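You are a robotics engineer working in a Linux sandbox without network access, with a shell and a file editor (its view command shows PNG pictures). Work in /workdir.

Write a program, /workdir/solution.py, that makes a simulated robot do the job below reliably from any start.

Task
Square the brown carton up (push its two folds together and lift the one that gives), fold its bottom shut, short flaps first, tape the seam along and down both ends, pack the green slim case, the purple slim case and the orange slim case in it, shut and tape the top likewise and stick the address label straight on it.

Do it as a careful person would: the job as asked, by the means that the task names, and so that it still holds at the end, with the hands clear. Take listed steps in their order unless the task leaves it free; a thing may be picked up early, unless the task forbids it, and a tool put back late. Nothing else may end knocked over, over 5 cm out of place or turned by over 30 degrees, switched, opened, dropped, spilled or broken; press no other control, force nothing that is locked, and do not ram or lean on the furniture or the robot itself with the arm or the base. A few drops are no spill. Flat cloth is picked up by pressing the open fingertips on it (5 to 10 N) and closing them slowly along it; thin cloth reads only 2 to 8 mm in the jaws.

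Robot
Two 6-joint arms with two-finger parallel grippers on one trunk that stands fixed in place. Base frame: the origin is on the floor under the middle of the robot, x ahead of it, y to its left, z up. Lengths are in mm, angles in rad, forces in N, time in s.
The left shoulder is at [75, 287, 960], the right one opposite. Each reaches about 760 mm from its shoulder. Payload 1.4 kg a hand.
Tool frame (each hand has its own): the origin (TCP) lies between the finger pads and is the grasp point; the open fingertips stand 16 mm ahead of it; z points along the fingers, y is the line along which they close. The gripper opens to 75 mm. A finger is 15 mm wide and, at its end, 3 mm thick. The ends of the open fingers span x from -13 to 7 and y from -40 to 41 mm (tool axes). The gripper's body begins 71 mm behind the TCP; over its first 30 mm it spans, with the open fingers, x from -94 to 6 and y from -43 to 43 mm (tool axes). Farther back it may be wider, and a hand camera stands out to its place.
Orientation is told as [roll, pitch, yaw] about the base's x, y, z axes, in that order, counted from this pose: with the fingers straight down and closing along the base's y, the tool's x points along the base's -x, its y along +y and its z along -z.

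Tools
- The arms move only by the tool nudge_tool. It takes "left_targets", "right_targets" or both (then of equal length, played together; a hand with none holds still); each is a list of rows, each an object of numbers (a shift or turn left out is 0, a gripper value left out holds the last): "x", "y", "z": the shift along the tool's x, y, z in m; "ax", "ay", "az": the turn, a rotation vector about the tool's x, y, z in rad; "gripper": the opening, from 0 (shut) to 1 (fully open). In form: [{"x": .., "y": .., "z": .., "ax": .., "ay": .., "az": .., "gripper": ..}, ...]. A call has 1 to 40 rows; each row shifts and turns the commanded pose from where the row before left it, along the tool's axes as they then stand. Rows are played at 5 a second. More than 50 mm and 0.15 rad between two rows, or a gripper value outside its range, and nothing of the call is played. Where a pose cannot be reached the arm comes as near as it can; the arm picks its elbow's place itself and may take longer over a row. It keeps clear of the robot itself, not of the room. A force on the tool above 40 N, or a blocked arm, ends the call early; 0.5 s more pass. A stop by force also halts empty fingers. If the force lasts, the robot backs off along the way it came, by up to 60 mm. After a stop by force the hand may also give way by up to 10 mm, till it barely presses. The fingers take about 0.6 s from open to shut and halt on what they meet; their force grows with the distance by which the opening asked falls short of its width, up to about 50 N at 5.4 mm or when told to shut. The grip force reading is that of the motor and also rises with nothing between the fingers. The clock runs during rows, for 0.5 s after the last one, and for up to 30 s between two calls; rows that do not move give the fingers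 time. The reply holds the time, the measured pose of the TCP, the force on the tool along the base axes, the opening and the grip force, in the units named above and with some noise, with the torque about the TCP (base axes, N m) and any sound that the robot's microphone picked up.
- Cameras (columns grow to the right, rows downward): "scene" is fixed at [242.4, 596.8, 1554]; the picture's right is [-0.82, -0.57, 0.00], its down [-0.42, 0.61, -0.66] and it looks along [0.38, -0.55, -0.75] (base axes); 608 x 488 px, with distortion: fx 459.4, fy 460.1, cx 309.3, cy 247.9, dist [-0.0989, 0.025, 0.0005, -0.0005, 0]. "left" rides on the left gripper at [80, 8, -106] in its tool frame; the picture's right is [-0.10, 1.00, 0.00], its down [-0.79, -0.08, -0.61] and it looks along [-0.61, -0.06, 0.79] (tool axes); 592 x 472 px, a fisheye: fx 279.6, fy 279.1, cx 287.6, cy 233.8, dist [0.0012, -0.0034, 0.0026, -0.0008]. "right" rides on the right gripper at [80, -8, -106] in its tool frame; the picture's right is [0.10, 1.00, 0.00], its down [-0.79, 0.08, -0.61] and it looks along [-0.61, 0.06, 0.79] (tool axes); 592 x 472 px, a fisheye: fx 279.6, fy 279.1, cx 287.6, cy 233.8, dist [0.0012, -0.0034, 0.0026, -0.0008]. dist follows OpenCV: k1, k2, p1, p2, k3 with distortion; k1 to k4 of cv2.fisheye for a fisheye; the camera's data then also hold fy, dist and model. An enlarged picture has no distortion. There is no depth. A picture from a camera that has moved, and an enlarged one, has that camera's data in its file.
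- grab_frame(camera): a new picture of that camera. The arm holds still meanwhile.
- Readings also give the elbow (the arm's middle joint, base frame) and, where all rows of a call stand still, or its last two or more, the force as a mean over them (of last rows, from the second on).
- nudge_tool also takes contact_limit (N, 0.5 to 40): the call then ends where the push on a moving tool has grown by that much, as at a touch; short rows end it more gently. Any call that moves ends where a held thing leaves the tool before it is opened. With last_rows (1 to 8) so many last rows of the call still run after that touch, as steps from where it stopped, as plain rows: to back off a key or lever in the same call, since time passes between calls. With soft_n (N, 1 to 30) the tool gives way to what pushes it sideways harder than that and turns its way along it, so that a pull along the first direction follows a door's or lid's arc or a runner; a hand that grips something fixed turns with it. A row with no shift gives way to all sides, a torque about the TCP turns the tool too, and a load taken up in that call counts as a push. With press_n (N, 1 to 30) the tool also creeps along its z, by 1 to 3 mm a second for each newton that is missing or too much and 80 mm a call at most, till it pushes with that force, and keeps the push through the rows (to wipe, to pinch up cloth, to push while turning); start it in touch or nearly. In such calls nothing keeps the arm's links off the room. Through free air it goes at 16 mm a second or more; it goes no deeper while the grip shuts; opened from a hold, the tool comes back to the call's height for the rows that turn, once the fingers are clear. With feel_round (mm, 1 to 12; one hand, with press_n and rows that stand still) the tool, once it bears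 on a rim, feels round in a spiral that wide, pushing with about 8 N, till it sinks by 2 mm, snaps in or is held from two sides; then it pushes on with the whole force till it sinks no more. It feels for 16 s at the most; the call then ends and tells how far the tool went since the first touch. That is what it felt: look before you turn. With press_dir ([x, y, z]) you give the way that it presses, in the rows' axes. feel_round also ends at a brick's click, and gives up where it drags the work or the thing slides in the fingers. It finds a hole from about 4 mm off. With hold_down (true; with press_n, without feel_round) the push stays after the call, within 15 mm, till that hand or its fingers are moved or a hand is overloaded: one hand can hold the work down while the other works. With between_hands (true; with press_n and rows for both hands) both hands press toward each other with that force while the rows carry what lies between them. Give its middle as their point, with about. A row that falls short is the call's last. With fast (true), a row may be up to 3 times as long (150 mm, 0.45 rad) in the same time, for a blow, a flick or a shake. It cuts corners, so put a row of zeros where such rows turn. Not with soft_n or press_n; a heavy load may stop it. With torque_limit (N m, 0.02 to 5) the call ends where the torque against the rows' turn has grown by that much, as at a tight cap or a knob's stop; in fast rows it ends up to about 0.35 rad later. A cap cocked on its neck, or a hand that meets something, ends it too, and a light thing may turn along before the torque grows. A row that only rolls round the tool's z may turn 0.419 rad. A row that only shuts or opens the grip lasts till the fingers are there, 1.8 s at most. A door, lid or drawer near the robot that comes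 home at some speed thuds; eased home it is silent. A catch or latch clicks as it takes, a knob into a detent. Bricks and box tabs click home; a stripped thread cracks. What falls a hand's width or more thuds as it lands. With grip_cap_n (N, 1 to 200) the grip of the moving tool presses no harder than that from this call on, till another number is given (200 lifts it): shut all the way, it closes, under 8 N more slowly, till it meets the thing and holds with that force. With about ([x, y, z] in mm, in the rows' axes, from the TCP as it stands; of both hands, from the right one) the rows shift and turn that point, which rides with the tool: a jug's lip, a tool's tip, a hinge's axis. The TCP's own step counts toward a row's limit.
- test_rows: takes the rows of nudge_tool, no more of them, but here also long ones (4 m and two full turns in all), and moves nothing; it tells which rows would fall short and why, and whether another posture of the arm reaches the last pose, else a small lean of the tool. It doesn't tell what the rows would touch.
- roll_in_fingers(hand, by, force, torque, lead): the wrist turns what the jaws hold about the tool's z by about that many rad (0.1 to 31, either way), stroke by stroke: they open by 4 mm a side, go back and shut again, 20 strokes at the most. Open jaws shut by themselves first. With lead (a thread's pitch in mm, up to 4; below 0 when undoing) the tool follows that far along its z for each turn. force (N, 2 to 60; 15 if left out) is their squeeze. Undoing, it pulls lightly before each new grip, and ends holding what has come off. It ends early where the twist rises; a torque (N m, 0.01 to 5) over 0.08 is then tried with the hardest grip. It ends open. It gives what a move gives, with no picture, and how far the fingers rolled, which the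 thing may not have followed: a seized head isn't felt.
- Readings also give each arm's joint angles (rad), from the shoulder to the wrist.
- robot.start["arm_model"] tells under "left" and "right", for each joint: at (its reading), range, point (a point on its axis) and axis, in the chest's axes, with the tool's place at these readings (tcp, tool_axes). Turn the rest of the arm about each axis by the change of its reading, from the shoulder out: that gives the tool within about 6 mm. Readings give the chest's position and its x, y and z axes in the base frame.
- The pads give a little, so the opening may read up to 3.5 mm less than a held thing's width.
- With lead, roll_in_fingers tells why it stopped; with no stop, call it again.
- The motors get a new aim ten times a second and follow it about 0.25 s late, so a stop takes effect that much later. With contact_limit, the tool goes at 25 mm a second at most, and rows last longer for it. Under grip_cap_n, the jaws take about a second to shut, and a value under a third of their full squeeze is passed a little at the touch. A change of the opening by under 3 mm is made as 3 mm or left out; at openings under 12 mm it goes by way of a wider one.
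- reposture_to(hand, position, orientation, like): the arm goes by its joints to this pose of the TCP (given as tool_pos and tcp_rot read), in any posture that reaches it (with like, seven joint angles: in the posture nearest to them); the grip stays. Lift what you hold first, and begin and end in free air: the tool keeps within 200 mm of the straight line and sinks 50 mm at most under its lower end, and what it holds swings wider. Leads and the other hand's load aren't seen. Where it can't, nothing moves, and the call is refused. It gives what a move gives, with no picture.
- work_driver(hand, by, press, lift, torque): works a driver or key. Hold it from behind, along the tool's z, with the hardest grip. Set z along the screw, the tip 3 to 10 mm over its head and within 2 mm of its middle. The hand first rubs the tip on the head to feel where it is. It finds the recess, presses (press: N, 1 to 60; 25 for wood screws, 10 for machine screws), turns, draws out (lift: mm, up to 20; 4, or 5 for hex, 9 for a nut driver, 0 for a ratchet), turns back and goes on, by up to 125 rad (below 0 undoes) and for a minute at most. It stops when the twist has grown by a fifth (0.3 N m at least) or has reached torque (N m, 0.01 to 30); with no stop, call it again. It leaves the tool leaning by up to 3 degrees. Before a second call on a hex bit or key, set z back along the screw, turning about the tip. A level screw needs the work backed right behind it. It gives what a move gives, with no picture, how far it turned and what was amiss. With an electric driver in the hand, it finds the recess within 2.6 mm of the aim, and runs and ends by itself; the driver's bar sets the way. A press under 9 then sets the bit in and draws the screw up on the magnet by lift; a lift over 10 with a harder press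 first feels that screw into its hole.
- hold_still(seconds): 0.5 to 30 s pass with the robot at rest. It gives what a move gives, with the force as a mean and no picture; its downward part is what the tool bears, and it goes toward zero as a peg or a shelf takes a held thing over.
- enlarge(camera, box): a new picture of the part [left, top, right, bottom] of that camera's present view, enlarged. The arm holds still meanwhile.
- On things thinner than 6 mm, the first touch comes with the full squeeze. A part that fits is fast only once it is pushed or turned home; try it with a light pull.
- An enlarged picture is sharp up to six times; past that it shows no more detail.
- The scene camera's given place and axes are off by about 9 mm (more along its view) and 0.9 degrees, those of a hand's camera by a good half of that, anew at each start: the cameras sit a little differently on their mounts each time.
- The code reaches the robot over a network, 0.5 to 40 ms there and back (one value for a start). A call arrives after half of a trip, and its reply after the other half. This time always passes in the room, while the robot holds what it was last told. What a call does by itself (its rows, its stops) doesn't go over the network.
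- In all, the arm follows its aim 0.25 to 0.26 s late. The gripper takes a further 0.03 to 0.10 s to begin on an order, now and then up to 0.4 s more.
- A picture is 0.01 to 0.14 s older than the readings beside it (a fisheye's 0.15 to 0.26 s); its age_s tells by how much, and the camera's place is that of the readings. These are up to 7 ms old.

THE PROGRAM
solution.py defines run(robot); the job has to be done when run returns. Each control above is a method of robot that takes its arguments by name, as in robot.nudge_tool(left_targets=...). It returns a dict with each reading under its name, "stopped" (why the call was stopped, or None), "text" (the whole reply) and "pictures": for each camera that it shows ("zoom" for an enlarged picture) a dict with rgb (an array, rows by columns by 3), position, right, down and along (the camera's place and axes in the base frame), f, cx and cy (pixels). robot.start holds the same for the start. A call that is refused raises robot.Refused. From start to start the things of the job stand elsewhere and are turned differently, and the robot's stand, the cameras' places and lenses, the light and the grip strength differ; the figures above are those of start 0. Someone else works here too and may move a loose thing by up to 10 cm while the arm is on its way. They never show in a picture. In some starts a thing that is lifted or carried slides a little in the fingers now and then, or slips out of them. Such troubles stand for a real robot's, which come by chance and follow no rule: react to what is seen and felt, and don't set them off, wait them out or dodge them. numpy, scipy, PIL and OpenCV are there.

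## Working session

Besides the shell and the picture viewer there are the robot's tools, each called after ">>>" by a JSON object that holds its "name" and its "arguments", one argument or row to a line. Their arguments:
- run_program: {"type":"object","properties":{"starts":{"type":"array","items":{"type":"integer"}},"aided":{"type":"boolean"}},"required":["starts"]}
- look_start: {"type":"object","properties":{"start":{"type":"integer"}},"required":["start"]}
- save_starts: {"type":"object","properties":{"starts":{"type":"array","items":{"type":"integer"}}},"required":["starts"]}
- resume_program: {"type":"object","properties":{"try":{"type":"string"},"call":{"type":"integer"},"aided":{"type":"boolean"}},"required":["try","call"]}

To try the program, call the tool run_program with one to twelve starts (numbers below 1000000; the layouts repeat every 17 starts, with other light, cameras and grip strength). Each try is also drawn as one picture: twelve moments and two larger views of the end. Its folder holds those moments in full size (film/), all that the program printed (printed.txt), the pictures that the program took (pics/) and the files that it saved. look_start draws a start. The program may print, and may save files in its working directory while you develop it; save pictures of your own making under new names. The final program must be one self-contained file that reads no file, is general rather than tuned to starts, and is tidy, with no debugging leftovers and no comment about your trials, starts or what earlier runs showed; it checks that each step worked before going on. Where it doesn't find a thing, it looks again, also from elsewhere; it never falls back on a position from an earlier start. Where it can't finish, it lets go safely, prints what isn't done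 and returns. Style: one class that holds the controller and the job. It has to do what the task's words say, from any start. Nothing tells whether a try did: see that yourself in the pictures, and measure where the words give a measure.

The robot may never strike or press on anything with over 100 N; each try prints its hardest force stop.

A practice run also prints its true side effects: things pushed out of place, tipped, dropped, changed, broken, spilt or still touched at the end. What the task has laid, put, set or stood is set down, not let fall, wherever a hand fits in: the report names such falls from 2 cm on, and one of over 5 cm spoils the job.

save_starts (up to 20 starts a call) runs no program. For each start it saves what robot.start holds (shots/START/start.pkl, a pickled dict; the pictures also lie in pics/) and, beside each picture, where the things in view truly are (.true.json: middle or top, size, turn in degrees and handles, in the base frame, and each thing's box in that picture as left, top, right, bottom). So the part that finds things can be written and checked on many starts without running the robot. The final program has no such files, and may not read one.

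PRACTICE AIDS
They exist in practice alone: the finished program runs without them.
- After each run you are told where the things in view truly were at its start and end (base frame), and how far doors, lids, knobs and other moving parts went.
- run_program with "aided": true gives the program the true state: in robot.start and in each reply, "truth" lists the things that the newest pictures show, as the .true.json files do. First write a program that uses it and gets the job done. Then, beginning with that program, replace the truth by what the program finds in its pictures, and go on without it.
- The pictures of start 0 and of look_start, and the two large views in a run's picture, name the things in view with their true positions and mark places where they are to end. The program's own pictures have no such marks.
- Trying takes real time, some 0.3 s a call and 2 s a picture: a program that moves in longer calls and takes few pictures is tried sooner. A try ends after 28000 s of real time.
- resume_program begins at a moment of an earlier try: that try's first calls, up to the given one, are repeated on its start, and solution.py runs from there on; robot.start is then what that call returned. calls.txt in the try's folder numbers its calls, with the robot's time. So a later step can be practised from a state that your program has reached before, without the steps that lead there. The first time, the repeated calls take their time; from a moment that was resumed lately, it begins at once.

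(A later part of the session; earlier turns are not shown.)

```bash
cd /workdir && ls src dev && wc -l src/*.py
```

```text
dev:
L
__pycache__
a.png
ba.py
base.py
build.py
cal2.py
clear.py
dry.py
fake.py
fitcal.py
fitk.py
h.py
job.py
kin.py
kin0.py
l.sh
last.sh
lay.py
m0.png
m1.png
m2.png
mo.py
mont.py
pv.py
py
rect.py
s1.py
s2.py
s3.py
s4.py
s4a.py
s5.py
tab.py

src:
0_geometry.py
1_vision.py
2_shapes.py
4_motion.py
5_find.py
6_open.py
  141 src/0_geometry.py
  139 src/1_vision.py
  188 src/2_shapes.py
  282 src/4_motion.py
   51 src/5_find.py
  160 src/6_open.py
  961 total
```

```bash
cd /workdir && cat src/0_geometry.py src/1_vision.py
```

```text
"""Sets up a flat carton, packs three cases into it, tapes it shut and labels it.

Lengths are in mm, forces in N, joint angles in rad and all other angles in degrees.
"""
from collections import namedtuple

import cv2
import numpy as np
from scipy.optimize import lsq_linear
from scipy.spatial.transform import Rotation

HANDS = ('left', 'right')
CAMERAS = HANDS + ('scene',)
SIDE = {'left': 1, 'right': -1}
X, Y, UP = np.eye(3)
ZERO = np.zeros(3)
FINGERS_DOWN = np.diag([-1., 1., -1.])
TABLE = 740.
WORK_X, WORK_HEADING = 420., 28.

# The arms: joint ranges, servo stiffness (N m/rad), and the lag that friction leaves when a joint moves up or down.
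LOW = np.array([-2.583, -1.536, 0.45, -1.536, 0.035, -2.059])
HIGH = np.array([3.019, 2.059, 3.054, 1.536, 3.107, 2.059])
STIFFNESS = np.array([80., 80., 80., 10., 10., 10.])
FRICTION_UP = np.array([7.5, 16.5, 15., 15.5, 15.5, 15.5]) / 1000
FRICTION_DOWN = np.array([-5., -21., -18., -19., -15., -12.]) / 1000
# What the motors do not read: the links' give per N m of gravity and per rad of servo lag, and the first joint's play.
SAG = np.radians([0., .05, .03, .27, .63, 1.3])
FLEX = np.array([.05, .05, .03, .11, .17, .2])
PLAY = np.array([.0022, 0., 0., 0., 0., 0.])
TIP = np.array([-1., 0., 16.])

# The tool point `at` is to be at p, with the tool's axes R, and to push with `force` there.
Aim = namedtuple('Aim', 'p R at force grip', defaults=(TIP, ZERO, None))


def vec(*values):
    return np.array(values, float)


def length(v):
    return float(np.sqrt(np.dot(v, v)))


def unit(v):
    return np.asarray(v, float) / length(v)


def cross(a, b):
    return vec(a[1] * b[2] - a[2] * b[1], a[2] * b[0] - a[0] * b[2], a[0] * b[1] - a[1] * b[0])


def cos(degrees):
    return np.cos(np.radians(degrees))


def sin(degrees):
    return np.sin(np.radians(degrees))


def heading(v):
    return float(np.degrees(np.arctan2(v[1], v[0])))


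def matrix(rotation_vector):
    return cv2.Rodrigues(np.asarray(rotation_vector, float))[0]


def rotvec(R):
    return Rotation.from_matrix(R).as_rotvec()


def turn(axis, degrees):
    return matrix(unit(axis) * np.radians(degrees))


def leaned(x, top=ZERO):
    """Tool axes with the fingers down and x along `x`, then the wrist leaned toward `top` by its length in degrees."""
    x = unit(x)
    return matrix(np.radians(cross(UP, top))) @ np.column_stack([x, cross(-UP, x), -UP])


def shifted(aim, by=ZERO, **changes):
    return aim._replace(**{'p': aim.p + by, 'grip': None, **changes})


def chain(hand, q):
    """The joints' places and axes, and the TCP with the tool's axes."""
    s = SIDE[hand]
    base = vec(60, 300 * s, 960)
    swing = matrix(UP * -s * q[0])
    upper, fore, wrist = (swing @ matrix(Y * angle) for angle in np.cumsum(q[1:4]))
    neck = wrist @ matrix(X * -s * (q[4] - np.pi / 2))
    tool = neck @ matrix(UP * -s * q[5])
    shoulder = base + 20 * swing[:, 0]
    elbow = shoulder + 264 * upper[:, 2]
    pitch = elbow + fore @ vec(-60, 0, 245)
    centre = pitch + 74 * wrist[:, 2]
    axes = [-s * UP, swing[:, 1], swing[:, 1], swing[:, 1], -s * wrist[:, 0], -s * neck[:, 2]]
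    places = [base, shoulder, elbow, pitch, centre, centre]
    return np.array(places), np.array(axes), centre + tool @ vec(44, 0, 166.3), tool


def forward(hand, q):
    return chain(hand, q)[2:]


def jacobian(hand, q, at=ZERO):
    """Motion of the tool point `at` (m) and turn of the tool per rad of each joint."""
    places, axes, p, R = chain(hand, q)
    return np.vstack([np.cross(axes, (p + R @ at - places) / 1000).T, axes.T])


def inverse(hand, p, R):
    s = SIDE[hand]
    centre = p - R @ vec(44, 0, 166.3) - vec(60, 300 * s, 960)
    yaw = np.arctan2(centre[1], centre[0])
    M = matrix(UP * -yaw) @ R
    pitch = (np.arctan2(M[0, 2], M[2, 2]) + .5) % (2 * np.pi) - .5
    side = -np.arcsin(np.clip(M[1, 2], -1, 1))
    N = matrix(X * -side) @ matrix(Y * -pitch) @ M
    out, high = np.hypot(*centre[:2]) - 20 - 74 * np.sin(pitch), centre[2] - 74 * np.cos(pitch)
    fore = np.hypot(60, 245)
    bend = np.arccos(np.clip((out ** 2 + high ** 2 - 264 ** 2 - fore ** 2) / (2 * 264 * fore), -1, 1))
    q2 = np.arctan2(out, high) - np.arctan2(fore * np.sin(bend), 264 + fore * np.cos(bend))
    q3 = bend + np.arctan2(60, 245)
    return vec(-s * yaw, q2, q3, pitch - q2 - q3, np.pi / 2 - s * side, -s * np.arctan2(N[1, 0], N[0, 0]))


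def gravity(hand, q):
    """The torque of the arm's own weight on each joint."""
    places, axes, p, R = chain(hand, q)
    centres = np.vstack([(places[1:4] + places[2:5]) / 2, places[4], p + R @ vec(-35, 0, -95)])
    weights = np.triu(np.tile(9.81 * vec(1.2, 1., .4, .4, .7), (6, 1)), -1)
    levers = (weights @ centres - weights.sum(1)[:, None] * places) / 1000
    return (np.cross(levers, -UP) * axes).sum(1)


def flex(hand, q, lag):
    """How far the links stand from where the motors read them, their fixed offsets aside."""
    return SAG * gravity(hand, q) - FLEX * lag - PLAY * np.tanh(lag / .003)


# Joint angles (degrees) from which the cameras are calibrated; the first is the resting place.
SURVEY = {
    'left': [(-25, -38, 128, 62, 78, -30), (38, 31, 63, 74, 137, -82), (66, 38, 102, 63, 168, -56),
             (-11, -34, 149, -18, 90, -53), (48, 6, 161, -60, 143, -48), (56, 40, 61, 77, 158, 80),
             (39, 40, 46, 73, 130, 79), (44, 17, 76, 79, 105, 95), (43, 13, 65, 71, 91, 46),
             (-41, 1, 161, -31, 24, 109), (-18, 15, 161, -63, 59, 57), (12, -37, 153, -32, 71, 101),
             (-24, 24, 47, 79, 57, -25)],
    'right': [(0, -25, 116, 66, 75, 0), (52, 46, 61, 57, 149, -70), (66, 32, 49, 78, 169, -20),
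              (43, -26, 107, 42, 94, -68), (3, -26, 104, 50, 55, -87), (59, 27, 145, -78, 142, -88),
              (46, 34, 137, -66, 103, -76), (-10, -37, 149, -3, 61, -32), (48, 16, 135, -63, 77, 82),
              (-12, -1, 115, 70, 17, 72), (40, 30, 54, 73, 75, 92), (60, 14, 85, 60, 112, 107),
              (55, 57, 43, 59, 148, 44)]}
# Further postures from which either hand looks for what did not show.
LOOKOUTS = (-25, -38, 128, 62, 78, -30), (5, 5, 95, 62, 85, 0), (35, 0, 95, 70, 105, 40)
# Likely size of each camera's errors: six joint offsets, shift and twist of the mount, focal length.
SPREAD = np.array([[.03] * 6 + [4.] * 3 + [.006] * 3 + [.005]] * 2 + [[0.] * 6 + [7.] * 3 + [.01] * 3 + [.005]])


def pixels(shot, local):
    """Pixels of points given in the camera's axes."""
    off_axis = np.hypot(local[..., 0], local[..., 1]) + 1e-9
    k = shot['dist']
    if shot['model'] == 'fisheye':
        angle = np.arctan2(off_axis, local[..., 2])
        radius = angle * np.polyval([*k[::-1], 1], np.minimum(angle, 1.4) ** 2)
    else:
        radius = off_axis / np.maximum(local[..., 2], .01 * off_axis)
        radius = radius * np.polyval([k[1], k[0], 1], np.minimum(radius, 1.2) ** 2)
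    scale = vec(shot['f'], shot['fy']) / (1 + shot['stretch'])
    return local[..., :2] * (radius / off_axis)[..., None] * scale + (shot['cx'], shot['cy'])


def project(shot, points):
    return pixels(shot, (np.asarray(points, float) - shot['place']) @ shot['axes'])


def rays(shot, where):
    """Unit rays in the camera's axes through these pixels."""
    K = np.array([[shot['f'], 0, shot['cx']], [0, shot['fy'], shot['cy']], [0, 0, 1]])
    undistort = cv2.fisheye.undistortPoints if shot['model'] == 'fisheye' else cv2.undistortPoints
    flat = undistort(np.asarray(where, float).reshape(-1, 1, 2), K, np.array(shot['dist'], float))[:, 0]
    along = np.column_stack([flat, np.ones(len(flat))])
    return along / np.linalg.norm(along, axis=1, keepdims=True)


def block(xs, ys, zs):
    return np.array([(x, y, z) for x in xs for y in ys for z in zs], float)


def rod(a, b, radius):
    side = unit(cross(b - a, vec(.3, .5, .8)))
    ring = [radius * (side * cos(t) + cross(unit(b - a), side) * sin(t)) for t in range(0, 360, 45)]
    return np.array([a + (b - a) * t + r for t in np.linspace(0, 1, 4) for r in ring])


def robot_parts(hand, q, opening):
    """Point clouds of the arm's convex parts: fingers, rail and motor first."""
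    places, _, p, R = chain(hand, q)
    profile = ((16, -5, 2), (-12, -31, 7), (-33, -50, 16), (-51, -95, 24), (-70, -95, 26))
    parts = [np.vstack([block((x, 7), (s * opening / 2, s * (opening / 2 + thick)), (z,)) for z, x, thick in pair])
             for s in (1, -1) for pair in zip(profile, profile[1:])]
    parts += [block((-97, -45, 7), (-44, 0, 44), (-68, -92)), rod(vec(-46, 0, -90), vec(-46, 0, -200), 34),
              rod(vec(-20, 8 * SIDE[hand], -126), vec(105, 8 * SIDE[hand], -126), 22)]
    links = [rod(places[i] - 30 * unit(places[i + 1] - places[i]), places[i + 1] + 30 * unit(places[i + 1] - places[i]), 52)
             for i in (1, 2, 3)]
    return [part @ R.T + p for part in parts] + links


def robot_mask(shot, margin=5):
    """Where the arms hide the room in this picture."""
    mask = np.zeros(shot['rgb'].shape[:2], np.uint8)
    for hand, (q, opening) in shot['arms'].items():
        for part in robot_parts(hand, q, opening)[:9 if hand == shot['camera'] else None]:
            local = (part - shot['place']) @ shot['axes']
            local = local[local[:, 2] > .1 * np.linalg.norm(local, axis=1)]
            if len(local) > 2:
                cv2.fillConvexPoly(mask, cv2.convexHull(pixels(shot, local).astype(np.int32)), 1)
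    return cv2.dilate(mask, np.ones((2 * margin + 1,) * 2, np.uint8)) > 0


def features(shot):
    """Rays and descriptors of the picture's landmarks."""
    grey = cv2.resize(cv2.cvtColor(shot['rgb'], cv2.COLOR_RGB2GRAY), None, fx=2, fy=2, interpolation=cv2.INTER_CUBIC)
    free = cv2.resize((~robot_mask(shot, 20)).astype(np.uint8), None, fx=2, fy=2, interpolation=cv2.INTER_NEAREST)
    points, looks = cv2.SIFT_create(1500, contrastThreshold=.02, enable_precise_upscale=True).detectAndCompute(grey, free)
    if len(points) < 2:
        return np.tile(UP, (2, 1)), np.zeros((2, 128), np.float32)
    return rays(shot, np.array([point.pt for point in points]) / 2 - .25), np.sqrt(looks / looks.sum(1, keepdims=True))


def matches(a, b):
    """Index pairs of the landmarks that two pictures share."""
    alike = a['looks'] @ b['looks'].T
    j = alike.argmax(1)
    second, first = np.partition(alike, -2, 1)[:, -2:].T
    i = np.flatnonzero((alike.argmax(0)[j] == np.arange(len(j))) & (1 - first < .6 * (1 - second)))
    A, B = a['rays'][i], b['rays'][j[i]]
    skew = np.cross(A @ a['axes'].T, B @ b['axes'].T) @ unit(a['place'] - b['place'] + 1e-6)
    keep = (A[:, 2] > .3) & (B[:, 2] > .3) & (abs(skew) < .15)
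    if keep.sum() < 15:
        return []
    i, A, B = i[keep], A[keep], B[keep]
    agree = cv2.findEssentialMat(A[:, :2] / A[:, 2:], B[:, :2] / B[:, 2:], np.eye(3), cv2.RANSAC, .999, .004)[1]
    return [] if agree is None or agree.sum() < 14 else [(k, j[k]) for k in i[agree.ravel() > 0]]


def sightings(shots):
    """Picture number, landmark number and ray for each sighting of a landmark seen at least three times."""
    leader, groups = {}, {}

    def root(key):
        while leader.setdefault(key, key) != key:
            key = leader[key]
        return key

    shots = [dict(shot, **dict(zip(('rays', 'looks'), features(shot)))) for shot in shots]
    for a in range(len(shots)):
        for b in range(a):
            for i, j in matches(shots[a], shots[b]):
                leader[root((a, i))] = root((b, j))
    for key in list(leader):
        groups.setdefault(root(key), []).append(key)
    tracks = [[key for key in group if sum(key[0] == other[0] for other in group) == 1] for group in groups.values()]
    tracks = [t for t in tracks if len(t) >= 3 and np.ptp([shots[a]['place'] for a, _ in t], axis=0).max() > 60]
    if len(tracks) < 40:
        raise RuntimeError('too few landmarks to calibrate the cameras')
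    seen = [(a, n, shots[a]['rays'][i]) for n, track in enumerate(tracks) for a, i in track]
    return [np.array(column) for column in zip(*seen)]


def ray_misses(origins, directions, landmark, weights):
    """Each ray's angular miss of the point nearest to all rays of its landmark."""
    across = (np.eye(3) - directions[:, :, None] * directions[:, None]) * weights[:, None, None]
    terms = np.concatenate([across, across @ origins[:, :, None]], 2)
    sums = np.add.reduceat(terms, np.flatnonzero(np.diff(landmark, prepend=-1)))
    points = np.linalg.solve(sums[:, :, :3] + 1e-9 * np.eye(3), sums[:, :, 3:])[landmark, :, 0] - origins
    return points / np.linalg.norm(points, axis=1, keepdims=True) - directions
```

```bash
cd /workdir && cat src/2_shapes.py src/4_motion.py
```

```text
def ramp(values, zero, one):
    return np.clip((values - zero) / (one - zero), 0, 1)


def table_colour(shot):
    """The commonest colourless shade on the table in this picture."""
    where = project(shot, block(np.arange(360, 640, 8), np.arange(-380, 580, 8), (TABLE,))).round().astype(int)
    where = where[((where >= 0) & (where < shot['rgb'].shape[1::-1])).all(1)]
    where = where[~robot_mask(shot)[where[:, 1], where[:, 0]]]
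    colours = np.log(cv2.blur(shot['rgb'], (3, 3))[where[:, 1], where[:, 0]] + 3.)
    colours = colours[colours[:, 1] > np.percentile(colours[:, 1], 80) - .45]
    warmth = colours[:, 0] - colours[:, 2]
    return np.median(colours[warmth < np.percentile(warmth, 15) + .12], 0)


def likeness(shot, kind):
    """Per pixel: 1 where it has the colour of `kind`, -1 where it has not, 0 where the picture cannot tell."""
    raw = cv2.GaussianBlur(shot['rgb'].astype(np.float32), (0, 0), .8)
    red, green, blue = np.moveaxis(np.log(raw + 3) - shot['table'], 2, 0)
    a, b = red - green, green - blue
    lit = ramp(np.maximum(red, green), -1.5, -1.1)
    if kind == 'card':
        match = (2 * ramp(b, .07, .23) * ramp(a, -.05, .05) - 1) * ramp(a, .6, .5) * lit
    elif kind == 'tape':
        match = 2 * ramp(b, .45, .65) * ramp(a, .2, .3) - 1
    elif kind == 'red':
        match = 2 * ramp(a - b, .2, .45) * ramp(a, .25, .45) * ramp(b, -.25, -.15) * lit - 1
    elif kind == 'orange':
        match = 2 * ramp(a, .3, .5) * ramp(a - .6 * b, .1, .25) * ramp(b, .15, .3) - 1
    elif kind == 'green':
        match = 2 * ramp(a, -.08, -.22) * ramp(green, -.1, -.3) - 1
    elif kind == 'purple':
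        match = 2 * ramp(b, -.1, -.3) * ramp(a, 0, .08) - 1
    else:
        white = ramp(blue, .12, .32) * ramp(abs(b), .25, .15)
        match = 2 * cv2.morphologyEx(white, cv2.MORPH_CLOSE, np.ones((7, 7))) - 1
    return (match * ~robot_mask(shot, 3) * (raw.max(2) > 6)).astype(np.float32)


def sample(shot, image, points):
    """The image's values at a grid of points in the room; 0 outside the picture."""
    ahead = (points - shot['place']) @ shot['axes'][:, 2] > .3 * np.linalg.norm(points - shot['place'], axis=-1)
    return cv2.remap(image, project(shot, points).astype(np.float32), None, cv2.INTER_LINEAR) * ahead.astype(np.float32)


def plane(centre, u, v, half_u, half_v, step):
    a, b = np.meshgrid(np.arange(-half_u, half_u + 1, step), np.arange(-half_v, half_v + 1, step))
    return centre + a[..., None] * u + b[..., None] * v


def sweep(shots, kind, size, centre, reach):
    """Middle and heading of the level rectangle near `centre` that best shows the colour, with none of it around."""
    maps = [likeness(shot, kind) for shot in shots]
    inner, outer = (tuple(side // 4 + rim | 1 for side in size) for rim in (0, 10))
    best = []
    for angle in range(-90, 90, 6):
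        grid = plane(centre, *turn(UP, angle)[:, :2].T, reach, reach, 4)
        votes = sum(sample(shot, image, grid) for shot, image in zip(shots, maps))
        within, around = (cv2.boxFilter(np.maximum(votes, 0), -1, box, normalize=False) for box in (inner, outer))
        score = cv2.blur(votes, inner) - (around - within) / (np.prod(outer) - np.prod(inner))
        best.append((score.max(), *grid.reshape(-1, 3)[score.argmax()], angle))
    return np.array(max(best)[1:])


def window(shot, kind, centre, radius):
    """The colour's likeness as a lens without distortion would see it round `centre`, and that lens."""
    ahead = unit(centre - shot['place'])
    right = unit(cross(shot['axes'][:, 1], ahead))
    axes = np.column_stack([right, cross(ahead, right), ahead])
    distance = max(length(centre - shot['place']), .7 * radius)
    grid = plane(shot['place'] + distance * ahead, right, axes[:, 1], radius, radius, radius / 200)[:401, :401]
    return sample(shot, likeness(shot, kind), grid), shot['place'], axes, 200 * distance / radius


def outline(view, parts):
    image, place, axes, focal = view
    mask = np.zeros(image.shape, np.uint8)
    for part in parts:
        local = (part - place) @ axes
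        corners = 200 + focal * local[:, :2] / np.maximum(local[:, 2:], 20)
        cv2.fillConvexPoly(mask, cv2.convexHull((16 * corners).astype(np.int32)), 1, cv2.LINE_8, 4)
    return mask


def fit(shots, kind, shape, start, steps, radius):
    """The values near `start` for which the convex parts of shape(*values) best cover the colour in all pictures.

    Also gives the share of the shape that shows the colour, from -1 to 1, in the pictures that see it.
    """
    views = [window(shot, kind, np.vstack(shape(*start)).mean(0), radius) for shot in shots]

    def score(values):
        parts = shape(*values)
        return sum(np.vdot(view[0], outline(view, parts)) for view in views)

    values, best = np.array(start, float), score(start)
    for scale in .5 ** np.arange(6):
        for _ in range(12):
            before = values
            for step in np.diag(steps)[np.nonzero(steps)] * scale:
                for trial in (values + step, values - step):
                    if (found := score(trial)) > best:
                        values, best = trial, found
                        break
            if values is before:
                break
    masks = [outline(view, shape(*values)) for view in views]
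    seen = sum(np.vdot(abs(view[0]), mask) for view, mask in zip(views, masks))
    return values, best / max(seen, .4 * max(mask.sum() for mask in masks), 1)


def lying(points, x, y, z, angle):
    """Points of a thing's own frame, for that thing at this place and heading."""
    return points @ turn(UP, angle).T + vec(x, y, z)


def axes_of(place):
    """A thing's origin, and the level directions along and across its heading."""
    return vec(*place[:3]), *turn(UP, place[3])[:, :2].T


def disc(x, y, radius, zs):
    return np.array([(x + radius * cos(t), y + radius * sin(t), z) for t in range(0, 360, 20) for z in zs])


def carton_panels(centre, u, v, w, upper=(0, 0, 0, 0), lower=(0, 0, 0, 0)):
    """Walls and flaps of the carton, whose axis is w; the flaps' angles are those at +u, -u, +v and -v."""
    panels = []
    walls = ((u, 113, v, 88, 47), (-u, 113, v, 88, 47), (v, 88, u, 113, 50.5), (-v, 88, u, 113, 50.5))
    for (out, away, along, half, high), *angles in zip(walls, upper, lower):
        edge = centre + out * away + np.outer((-1, 1), along) * half
        hinge = centre + out * away + np.outer((-1, 1), along) * (half - 9)
        panels.append(np.vstack([edge + w * high, edge - w * high]))
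        for end, angle in zip((w, -w), angles):
            panels.append(np.vstack([hinge + end * high, hinge + end * (high + 86 * cos(angle)) - out * 86 * sin(angle)]))
    return panels


def flat_shape(*place):
    return [lying(block((-135.5, 135.5), (-194, 194), (1, 10)), *place)]


def tube_shape(x, y, z, angle, lean):
    """The open carton lying on a short wall, its long walls leaning to the left by `lean`."""
    foot, ahead, v = axes_of((x, y, z, angle))
    u = UP * cos(lean) + v * sin(lean)
    return carton_panels(foot + 113 * u, u, v, -ahead)


def standing_shape(x, y, z, angle, lower, *upper):
    """The carton with its axis upright, z being the height of its walls' middle."""
    middle, u, v = axes_of((x, y, z, angle))
    return carton_panels(middle, u, v, UP, upper, (lower,) * 4)


def case_shape(*place):
    halves = (77, 18, 11), (69, 26, 11), (69, 18, 19), (73.5, 22.5, 15.5)
    return [lying(np.vstack([block((-a, a), (-b, b), (19 - c, 19 + c)) for a, b, c in halves]), *place)]


def gun_shape(*place):
    """The tape gun's red parts, handle and hub; its origin is under the handle's middle and it heads for its roller."""
    return [lying(block((-62, 62), (-11, 11), (17, 41)), *place), lying(disc(126, 25, 37, (55, 57)), *place)]


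def label_shape(*place):
    return [lying(block((-57, 57), (-38, 38), (75,)), *place)]


# Colour, shape, size and height of the patch to search for, and the radius that holds the thing.
THINGS = {'flat carton': ('card', flat_shape, (271, 386), 8, 280), 'tape gun': ('red', gun_shape, (124, 24), 35, 190),
          'address label': ('white', label_shape, (114, 76), 75, 110),
          **{colour + ' case': (colour, case_shape, (150, 50), 25, 130) for colour in ('green', 'purple', 'orange')}}
CASES = ('green case', 'purple case', 'orange case')


def leftover(shots, parts):
    """The share of card that shows just outside these parts."""
    outside = inside = 0
    for shot in shots:
        view = window(shot, 'card', np.vstack(parts).mean(0), 290)
        mask = outline(view, parts)
        rim = cv2.dilate(mask, np.ones((41, 41))) - cv2.dilate(mask, np.ones((7, 7)))
        outside += (view[0][rim > 0] > .5).sum()
        inside += (view[0][mask > 0] > .5).sum()
    return outside / max(inside, 1)


class CartonJob:
    """The controller of both arms and the job that it does."""

    def __init__(self, robot):
        self.robot = robot
        self.reading = dict(robot.start)
        self.sounds = []
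        self.errors = dict(zip(CAMERAS, np.zeros(SPREAD.shape)))
        self.greys, self.places, self.table = {}, {}, TABLE
        self.load = {hand: (0., ZERO) for hand in HANDS}
        self.sent, self.lead, self.aim, self.wanted = {}, {}, {}, {}
        self.stand_still()

    @staticmethod
    def require(condition, trouble):
        if not condition:
            raise RuntimeError(trouble)

    # ---- Moving the arms ----

    def call(self, control, **arguments):
        reply = getattr(self.robot, control)(**arguments)
        self.reading.update({name: value for name, value in reply.items() if name != 'pictures'})
        self.sounds += [line for line in reply['text'].split('\n') if line.startswith('heard')]
        return reply

    def motors(self, hand):
        return np.delete(self.reading[hand + '_joint angles'], 2)

    def joints(self, hand):
        """The joints' true angles."""
        q = self.motors(hand)
        return q + self.errors[hand][:6] + flex(hand, q, self.sent[hand] - q)

    def point(self, hand, at=None):
        p, R = forward(hand, self.joints(hand))
        return p + R @ (self.aim[hand].at if at is None else at)

    def opening(self, hand):
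        return self.reading[hand + '_grip_width']

    def stand_still(self):
        """Takes the arms' present places as their aims, as the robot does after a stop."""
        for hand in HANDS:
            self.sent[hand], self.lead[hand] = self.motors(hand), np.zeros(6)
            self.aim_here(hand)

    def aim_here(self, hand, force=ZERO):
        self.wanted[hand] = self.joints(hand)
        p, R = forward(hand, self.wanted[hand])
        self.aim[hand] = Aim(p + R @ TIP, R, TIP, force)

    def lag_for(self, hand, q, aim):
        """The servo lag that bears the hand's load and makes the aim's force."""
        weight, centre = self.load[hand]
        torque = jacobian(hand, q, aim.at)[:3].T @ aim.force + weight * jacobian(hand, q, centre)[2]
        return torque / STIFFNESS

    def joint_range(self, hand):
        return LOW + self.errors[hand][:6] + .04, HIGH + self.errors[hand][:6] - .04

    def slack(self, hand, aim):
        """How far (rad) an aim keeps inside the joints' ranges."""
        q = inverse(hand, aim.p - aim.R @ aim.at, aim.R)
        low, high = self.joint_range(hand)
        return min((q - low).min(), (high - q).min())

    def roomiest(self, hand, aims, enough=.15):
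        """The first aim with enough slack, or else the one with the most."""
        return max(aims, key=lambda aim: min(self.slack(hand, aim), enough))

    def solve(self, hand, aim, near):
        """True joint angles for an aim. Where the joints run out, the tool's axes give way before its point does."""
        q = inverse(hand, aim.p - aim.R @ aim.at, aim.R)
        low, high = self.joint_range(hand)
        if (q > low).all() and (q < high).all():
            return q
        q, weights = np.clip(near, low, high), vec(1, 1, 1, .03, .03, .03)
        for _ in range(30):
            p, R = forward(hand, q)
            miss = np.r_[(aim.p - p - R @ aim.at) / 1000, rotvec(aim.R @ R.T)] * weights
            system = np.vstack([jacobian(hand, q, aim.at) * weights[:, None], .01 * np.eye(6)])
            bounds = np.maximum(low - q, -.2), np.minimum(high - q, .2)
            step = lsq_linear(system, np.r_[miss, np.zeros(6)], bounds, 'bvls').x
            q = q + step
            if abs(step).max() < 5e-4:
                break
        return q

    def command_for(self, hand, q, aim):
        """Motor angles that bring the joints to q against friction, load and the aim's force."""
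        self.lead[hand] = np.clip(self.lead[hand] + 12 * (q - self.wanted[hand]), np.minimum(FRICTION_DOWN, self.lead[hand]),
                                  np.maximum(FRICTION_UP, self.lead[hand]))
        self.wanted[hand] = q
        lag = self.lead[hand] + self.lag_for(hand, q, aim)
        return np.clip(q - self.errors[hand][:6] - flex(hand, q, lag) + lag, LOW + .003, HIGH - .003)

    def leg(self, ends, step, swing, by_joints):
        """The motor angles of each hand on its way to its next aim."""
        starts, count = {}, 1
        for hand, end in ends.items():
            old, q = self.aim[hand], self.wanted[hand]
            start = Aim(old.p + old.R @ (end.at - old.at), old.R, end.at, old.force)
            spin = rotvec(start.R.T @ end.R)
            travel = self.solve(hand, end, np.clip(inverse(hand, end.p - end.R @ end.at, end.R), LOW, HIGH)) - q if by_joints else 0
            starts[hand] = start, spin, q, travel
            count = max(count, length(end.p - start.p) / step, length(end.force - start.force) / 4,
                        np.degrees(max(length(spin), np.abs(travel).max())) / swing)
        count = int(np.ceil(count - 1e-6))
        for share in np.arange(1, count + 1) / count:
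            row = {}
            for hand, (start, spin, q, travel) in starts.items():
                end = self.aim[hand] = ends[hand]
                aim = Aim(start.p + share * (end.p - start.p), start.R @ matrix(share * spin), end.at,
                          start.force + share * (end.force - start.force))
                q = q + share * travel if by_joints else self.solve(hand, aim, self.wanted[hand])
                row[hand] = self.command_for(hand, q, aim), end.grip
            yield row

    def rows_to(self, targets):
        """Rows for nudge_tool that lead to these motor angles, each within the tool's limits."""
        count = 1
        while True:
            rows = {hand: [] for hand in targets}
            for hand, (q, grip) in targets.items():
                poses = [forward(hand, angles) for angles in np.linspace(self.sent[hand], q, count + 1)]
                for (p0, R0), (p1, R1) in zip(poses, poses[1:]):
                    rows[hand].append(np.r_[R0.T @ (p1 - p0) / 1000, rotvec(R0.T @ R1)].round(9))
            if all(length(row[:3]) < .049 and length(row[3:]) < .148 for hand in rows for row in rows[hand]):
                break
            count += 1
        for hand, (q, grip) in targets.items():
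            self.sent[hand] = q
            opening = {} if grip is None else {'gripper': float(np.clip(grip / 75, 0, 1))}
            rows[hand] = [dict(zip(('x', 'y', 'z', 'ax', 'ay', 'az'), row.tolist()), **opening) for row in rows[hand]]
        return rows

    def move(self, left=None, right=None, step=25, swing=6, rest=1, by_joints=False, **options):
        """Takes each hand through its aim or list of aims, `step` mm and `swing` degrees a row at most."""
        ways = {hand: [way] if isinstance(way, Aim) else list(way) for hand, way in zip(HANDS, (left, right)) if way}
        rows = {hand: [] for hand in ways}
        for i in range(max(map(len, ways.values()))):
            for targets in self.leg({hand: way[min(i, len(way) - 1)] for hand, way in ways.items()}, step, swing, by_joints):
                for hand, more in self.rows_to(targets).items():
                    rows[hand] += more
        rows = {hand: rows[hand] + [{'x': 0.}] * rest for hand in rows}
        for first in range(0, len(next(iter(rows.values()))), 40):
            reply = self.call('nudge_tool', **{hand + '_targets': rows[hand][first:first + 40] for hand in rows}, **options)
            if reply['stopped']:
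                self.stand_still()
                raise RuntimeError(f"the arms were stopped: {reply['stopped']}")
            if 'out of reach' in reply['text']:
                self.regain_command(ways)
                raise RuntimeError('an arm could not reach its place')

    def regain_command(self, hands):
        """After rows fell short, orders the arms to where they stand, so that their command is known again."""
        for hand in hands:
            self.call('reposture_to', hand=hand, position=list(self.reading[hand + '_tool_pos']),
                      orientation=list(self.reading[hand + '_tcp_rot']))
            self.sent[hand], self.lead[hand] = self.motors(hand), np.zeros(6)
            self.aim_here(hand)

    def go(self, hand, *aims, **options):
        self.move(**{hand: aims}, **options)

    def together(self, *stages, **options):
        """Moves through stages that each hold an aim for both hands."""
        self.move(**{hand: [stage[hand] for stage in stages] for hand in stages[0]}, **options)

    def grip(self, hands, opening, cap=200):
        self.move(**{hand: shifted(self.aim[hand], grip=opening) for hand in hands}, rest=5, grip_cap_n=cap)

    def settle(self, *hands, within=1.2):
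        """Corrects what friction has left of the way to the aims."""
        for _ in range(4):
            off = [hand for hand in hands if length(self.point(hand) - self.aim[hand].p) > within]
            if not off:
                return
            for hand in off:
                miss = self.wanted[hand] - self.joints(hand)
                lead = self.lead[hand] + miss
                fresh = (miss * lead <= 0) | (abs(lead) < .006)
                lead = np.where(fresh, .7 * np.where(miss > 0, FRICTION_UP, FRICTION_DOWN), lead)
                lead = np.where(abs(miss) < .002, self.lead[hand], lead)
                self.lead[hand] = np.clip(lead, 2.2 * FRICTION_DOWN, 2.2 * FRICTION_UP)
            self.move(**{hand: shifted(self.aim[hand]) for hand in off})

    def push(self, hand):
        """The force at the aim's point that the arm exerts beyond friction and load."""
        q, aim = self.motors(hand), self.aim[hand]
        lag = self.sent[hand] - q - self.lead[hand] - self.lag_for(hand, q, aim._replace(force=ZERO))
        J = jacobian(hand, q, aim.at)[:3]
        return np.linalg.solve(J @ (J.T / STIFFNESS[:, None]), J @ lag)

    def touch(self, aims, way, force, search=24):
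        """Moves each hand on from its aim along `way` till it is held back, and presses there with `force`."""
        going = dict(aims)
        for depth in range(4, search + 1, 5):
            self.move(**{hand: shifted(aim, way * depth) for hand, aim in going.items()}, step=8)
            going = {hand: aim for hand, aim in going.items() if (self.aim[hand].p - self.point(hand)) @ way < 3.5}
            if not going:
                break
        self.require(not going, 'a hand did not meet what it reached for')
        self.move(**{hand: shifted(aim, way * ((self.point(hand) - aim.p) @ way), force=aim.force + way * force)
                     for hand, aim in aims.items()})

    def posture(self, hand, degrees, grip=0):
        return Aim(*forward(hand, np.radians(degrees)), ZERO, grip=grip)

    def park(self, *hands, grip=0):
        self.move(**{hand: self.posture(hand, SURVEY[hand][0], grip) for hand in hands}, by_joints=True)

    # ---- Calibration ----

    def look(self, camera):
        """A new picture with the camera's true place and axes."""
        shot = dict(self.call('grab_frame', camera=camera)['pictures'][camera], camera=camera, table=self.greys.get(camera))
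        shot['arms'] = {hand: (self.joints(hand), self.opening(hand)) for hand in HANDS}
        place, axes = shot['position'], np.column_stack([shot['right'], shot['down'], shot['along']])
        if camera in HANDS:
            p, R = self.reading[camera + '_tool_pos'], self.reading[camera + '_tcp_rot']
            R = Rotation.from_euler('xyz', R).as_matrix() @ FINGERS_DOWN
            place, axes = R.T @ (place - p), R.T @ axes
            shot['angles'] = self.joints(camera) - self.errors[camera][:6]
        shot['mount'] = place, Rotation.from_matrix(axes).as_matrix()
        return self.placed(shot, self.errors[camera])

    @staticmethod
    def placed(shot, error):
        p, R = forward(shot['camera'], shot['angles'] + error[:6]) if 'angles' in shot else (ZERO, np.eye(3))
        place, axes = shot['mount']
        return dict(shot, place=p + R @ (place + error[6:9]), axes=R @ matrix(error[9:12]) @ axes, stretch=error[12])

    def survey(self):
        """Pictures of the room from many postures of both arms."""
        self.park(*HANDS)
        shots = [self.look('scene')]
        for hand in HANDS:
            for degrees in SURVEY[hand][1:]:
                self.go(hand, self.posture(hand, degrees), by_joints=True, step=45, swing=8, rest=2)
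                shots.append(self.look(hand))
            self.park(hand)
        return shots

    def calibrate(self):
        """Fits the joint offsets and camera mounts so that all sightings of each landmark meet."""
        shots = self.survey()
        picture, landmark, ray = sightings(shots)
        camera = np.array([CAMERAS.index(shot['camera']) for shot in shots])
        angle = np.arccos(ray[:, 2]) + 1e-9
        free = np.flatnonzero(SPREAD)

        def errors(x):
            return np.bincount(free, x * SPREAD.flat[free], SPREAD.size).reshape(SPREAD.shape)

        def misses(x, weights):
            error = errors(x)
            views = [self.placed(shot, error[c]) for shot, c in zip(shots, camera)]
            wide = angle * (1 + error[camera[picture], 12])
            local = np.column_stack([ray[:, :2] * (np.sin(wide) / np.sin(angle))[:, None], np.cos(wide)])
            directions = (np.array([view['axes'] for view in views])[picture] @ local[:, :, None])[:, :, 0]
            return ray_misses(np.array([view['place'] for view in views])[picture], directions, landmark, weights ** 2)

        def residuals(x, weights, scale):
            return np.r_[(misses(x, weights) * weights[:, None]).ravel() / (5 * scale), x]

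        x, weights = np.zeros(len(free)), np.ones(len(ray))
        for scale in np.geomspace(.04, .002, 12):
            for _ in range(3):
                miss = np.linalg.norm(misses(x, weights), axis=1)
                weights = 1 / (1 + (miss / (2 * scale)) ** 2)
            now = residuals(x, weights, scale)
            J = np.array([residuals(x + 1e-3 * nudge, weights, scale) - now for nudge in np.eye(len(x))]).T * 1e3
            x = x - np.linalg.solve(J.T @ J, J.T @ now)
        self.require(np.median(miss) < .005, 'the cameras could not be calibrated')
        self.errors = dict(zip(CAMERAS, errors(x)))
        for hand in HANDS:
            self.aim_here(hand)
        self.greys = {camera: table_colour(self.look(camera)) for camera in CAMERAS}
```

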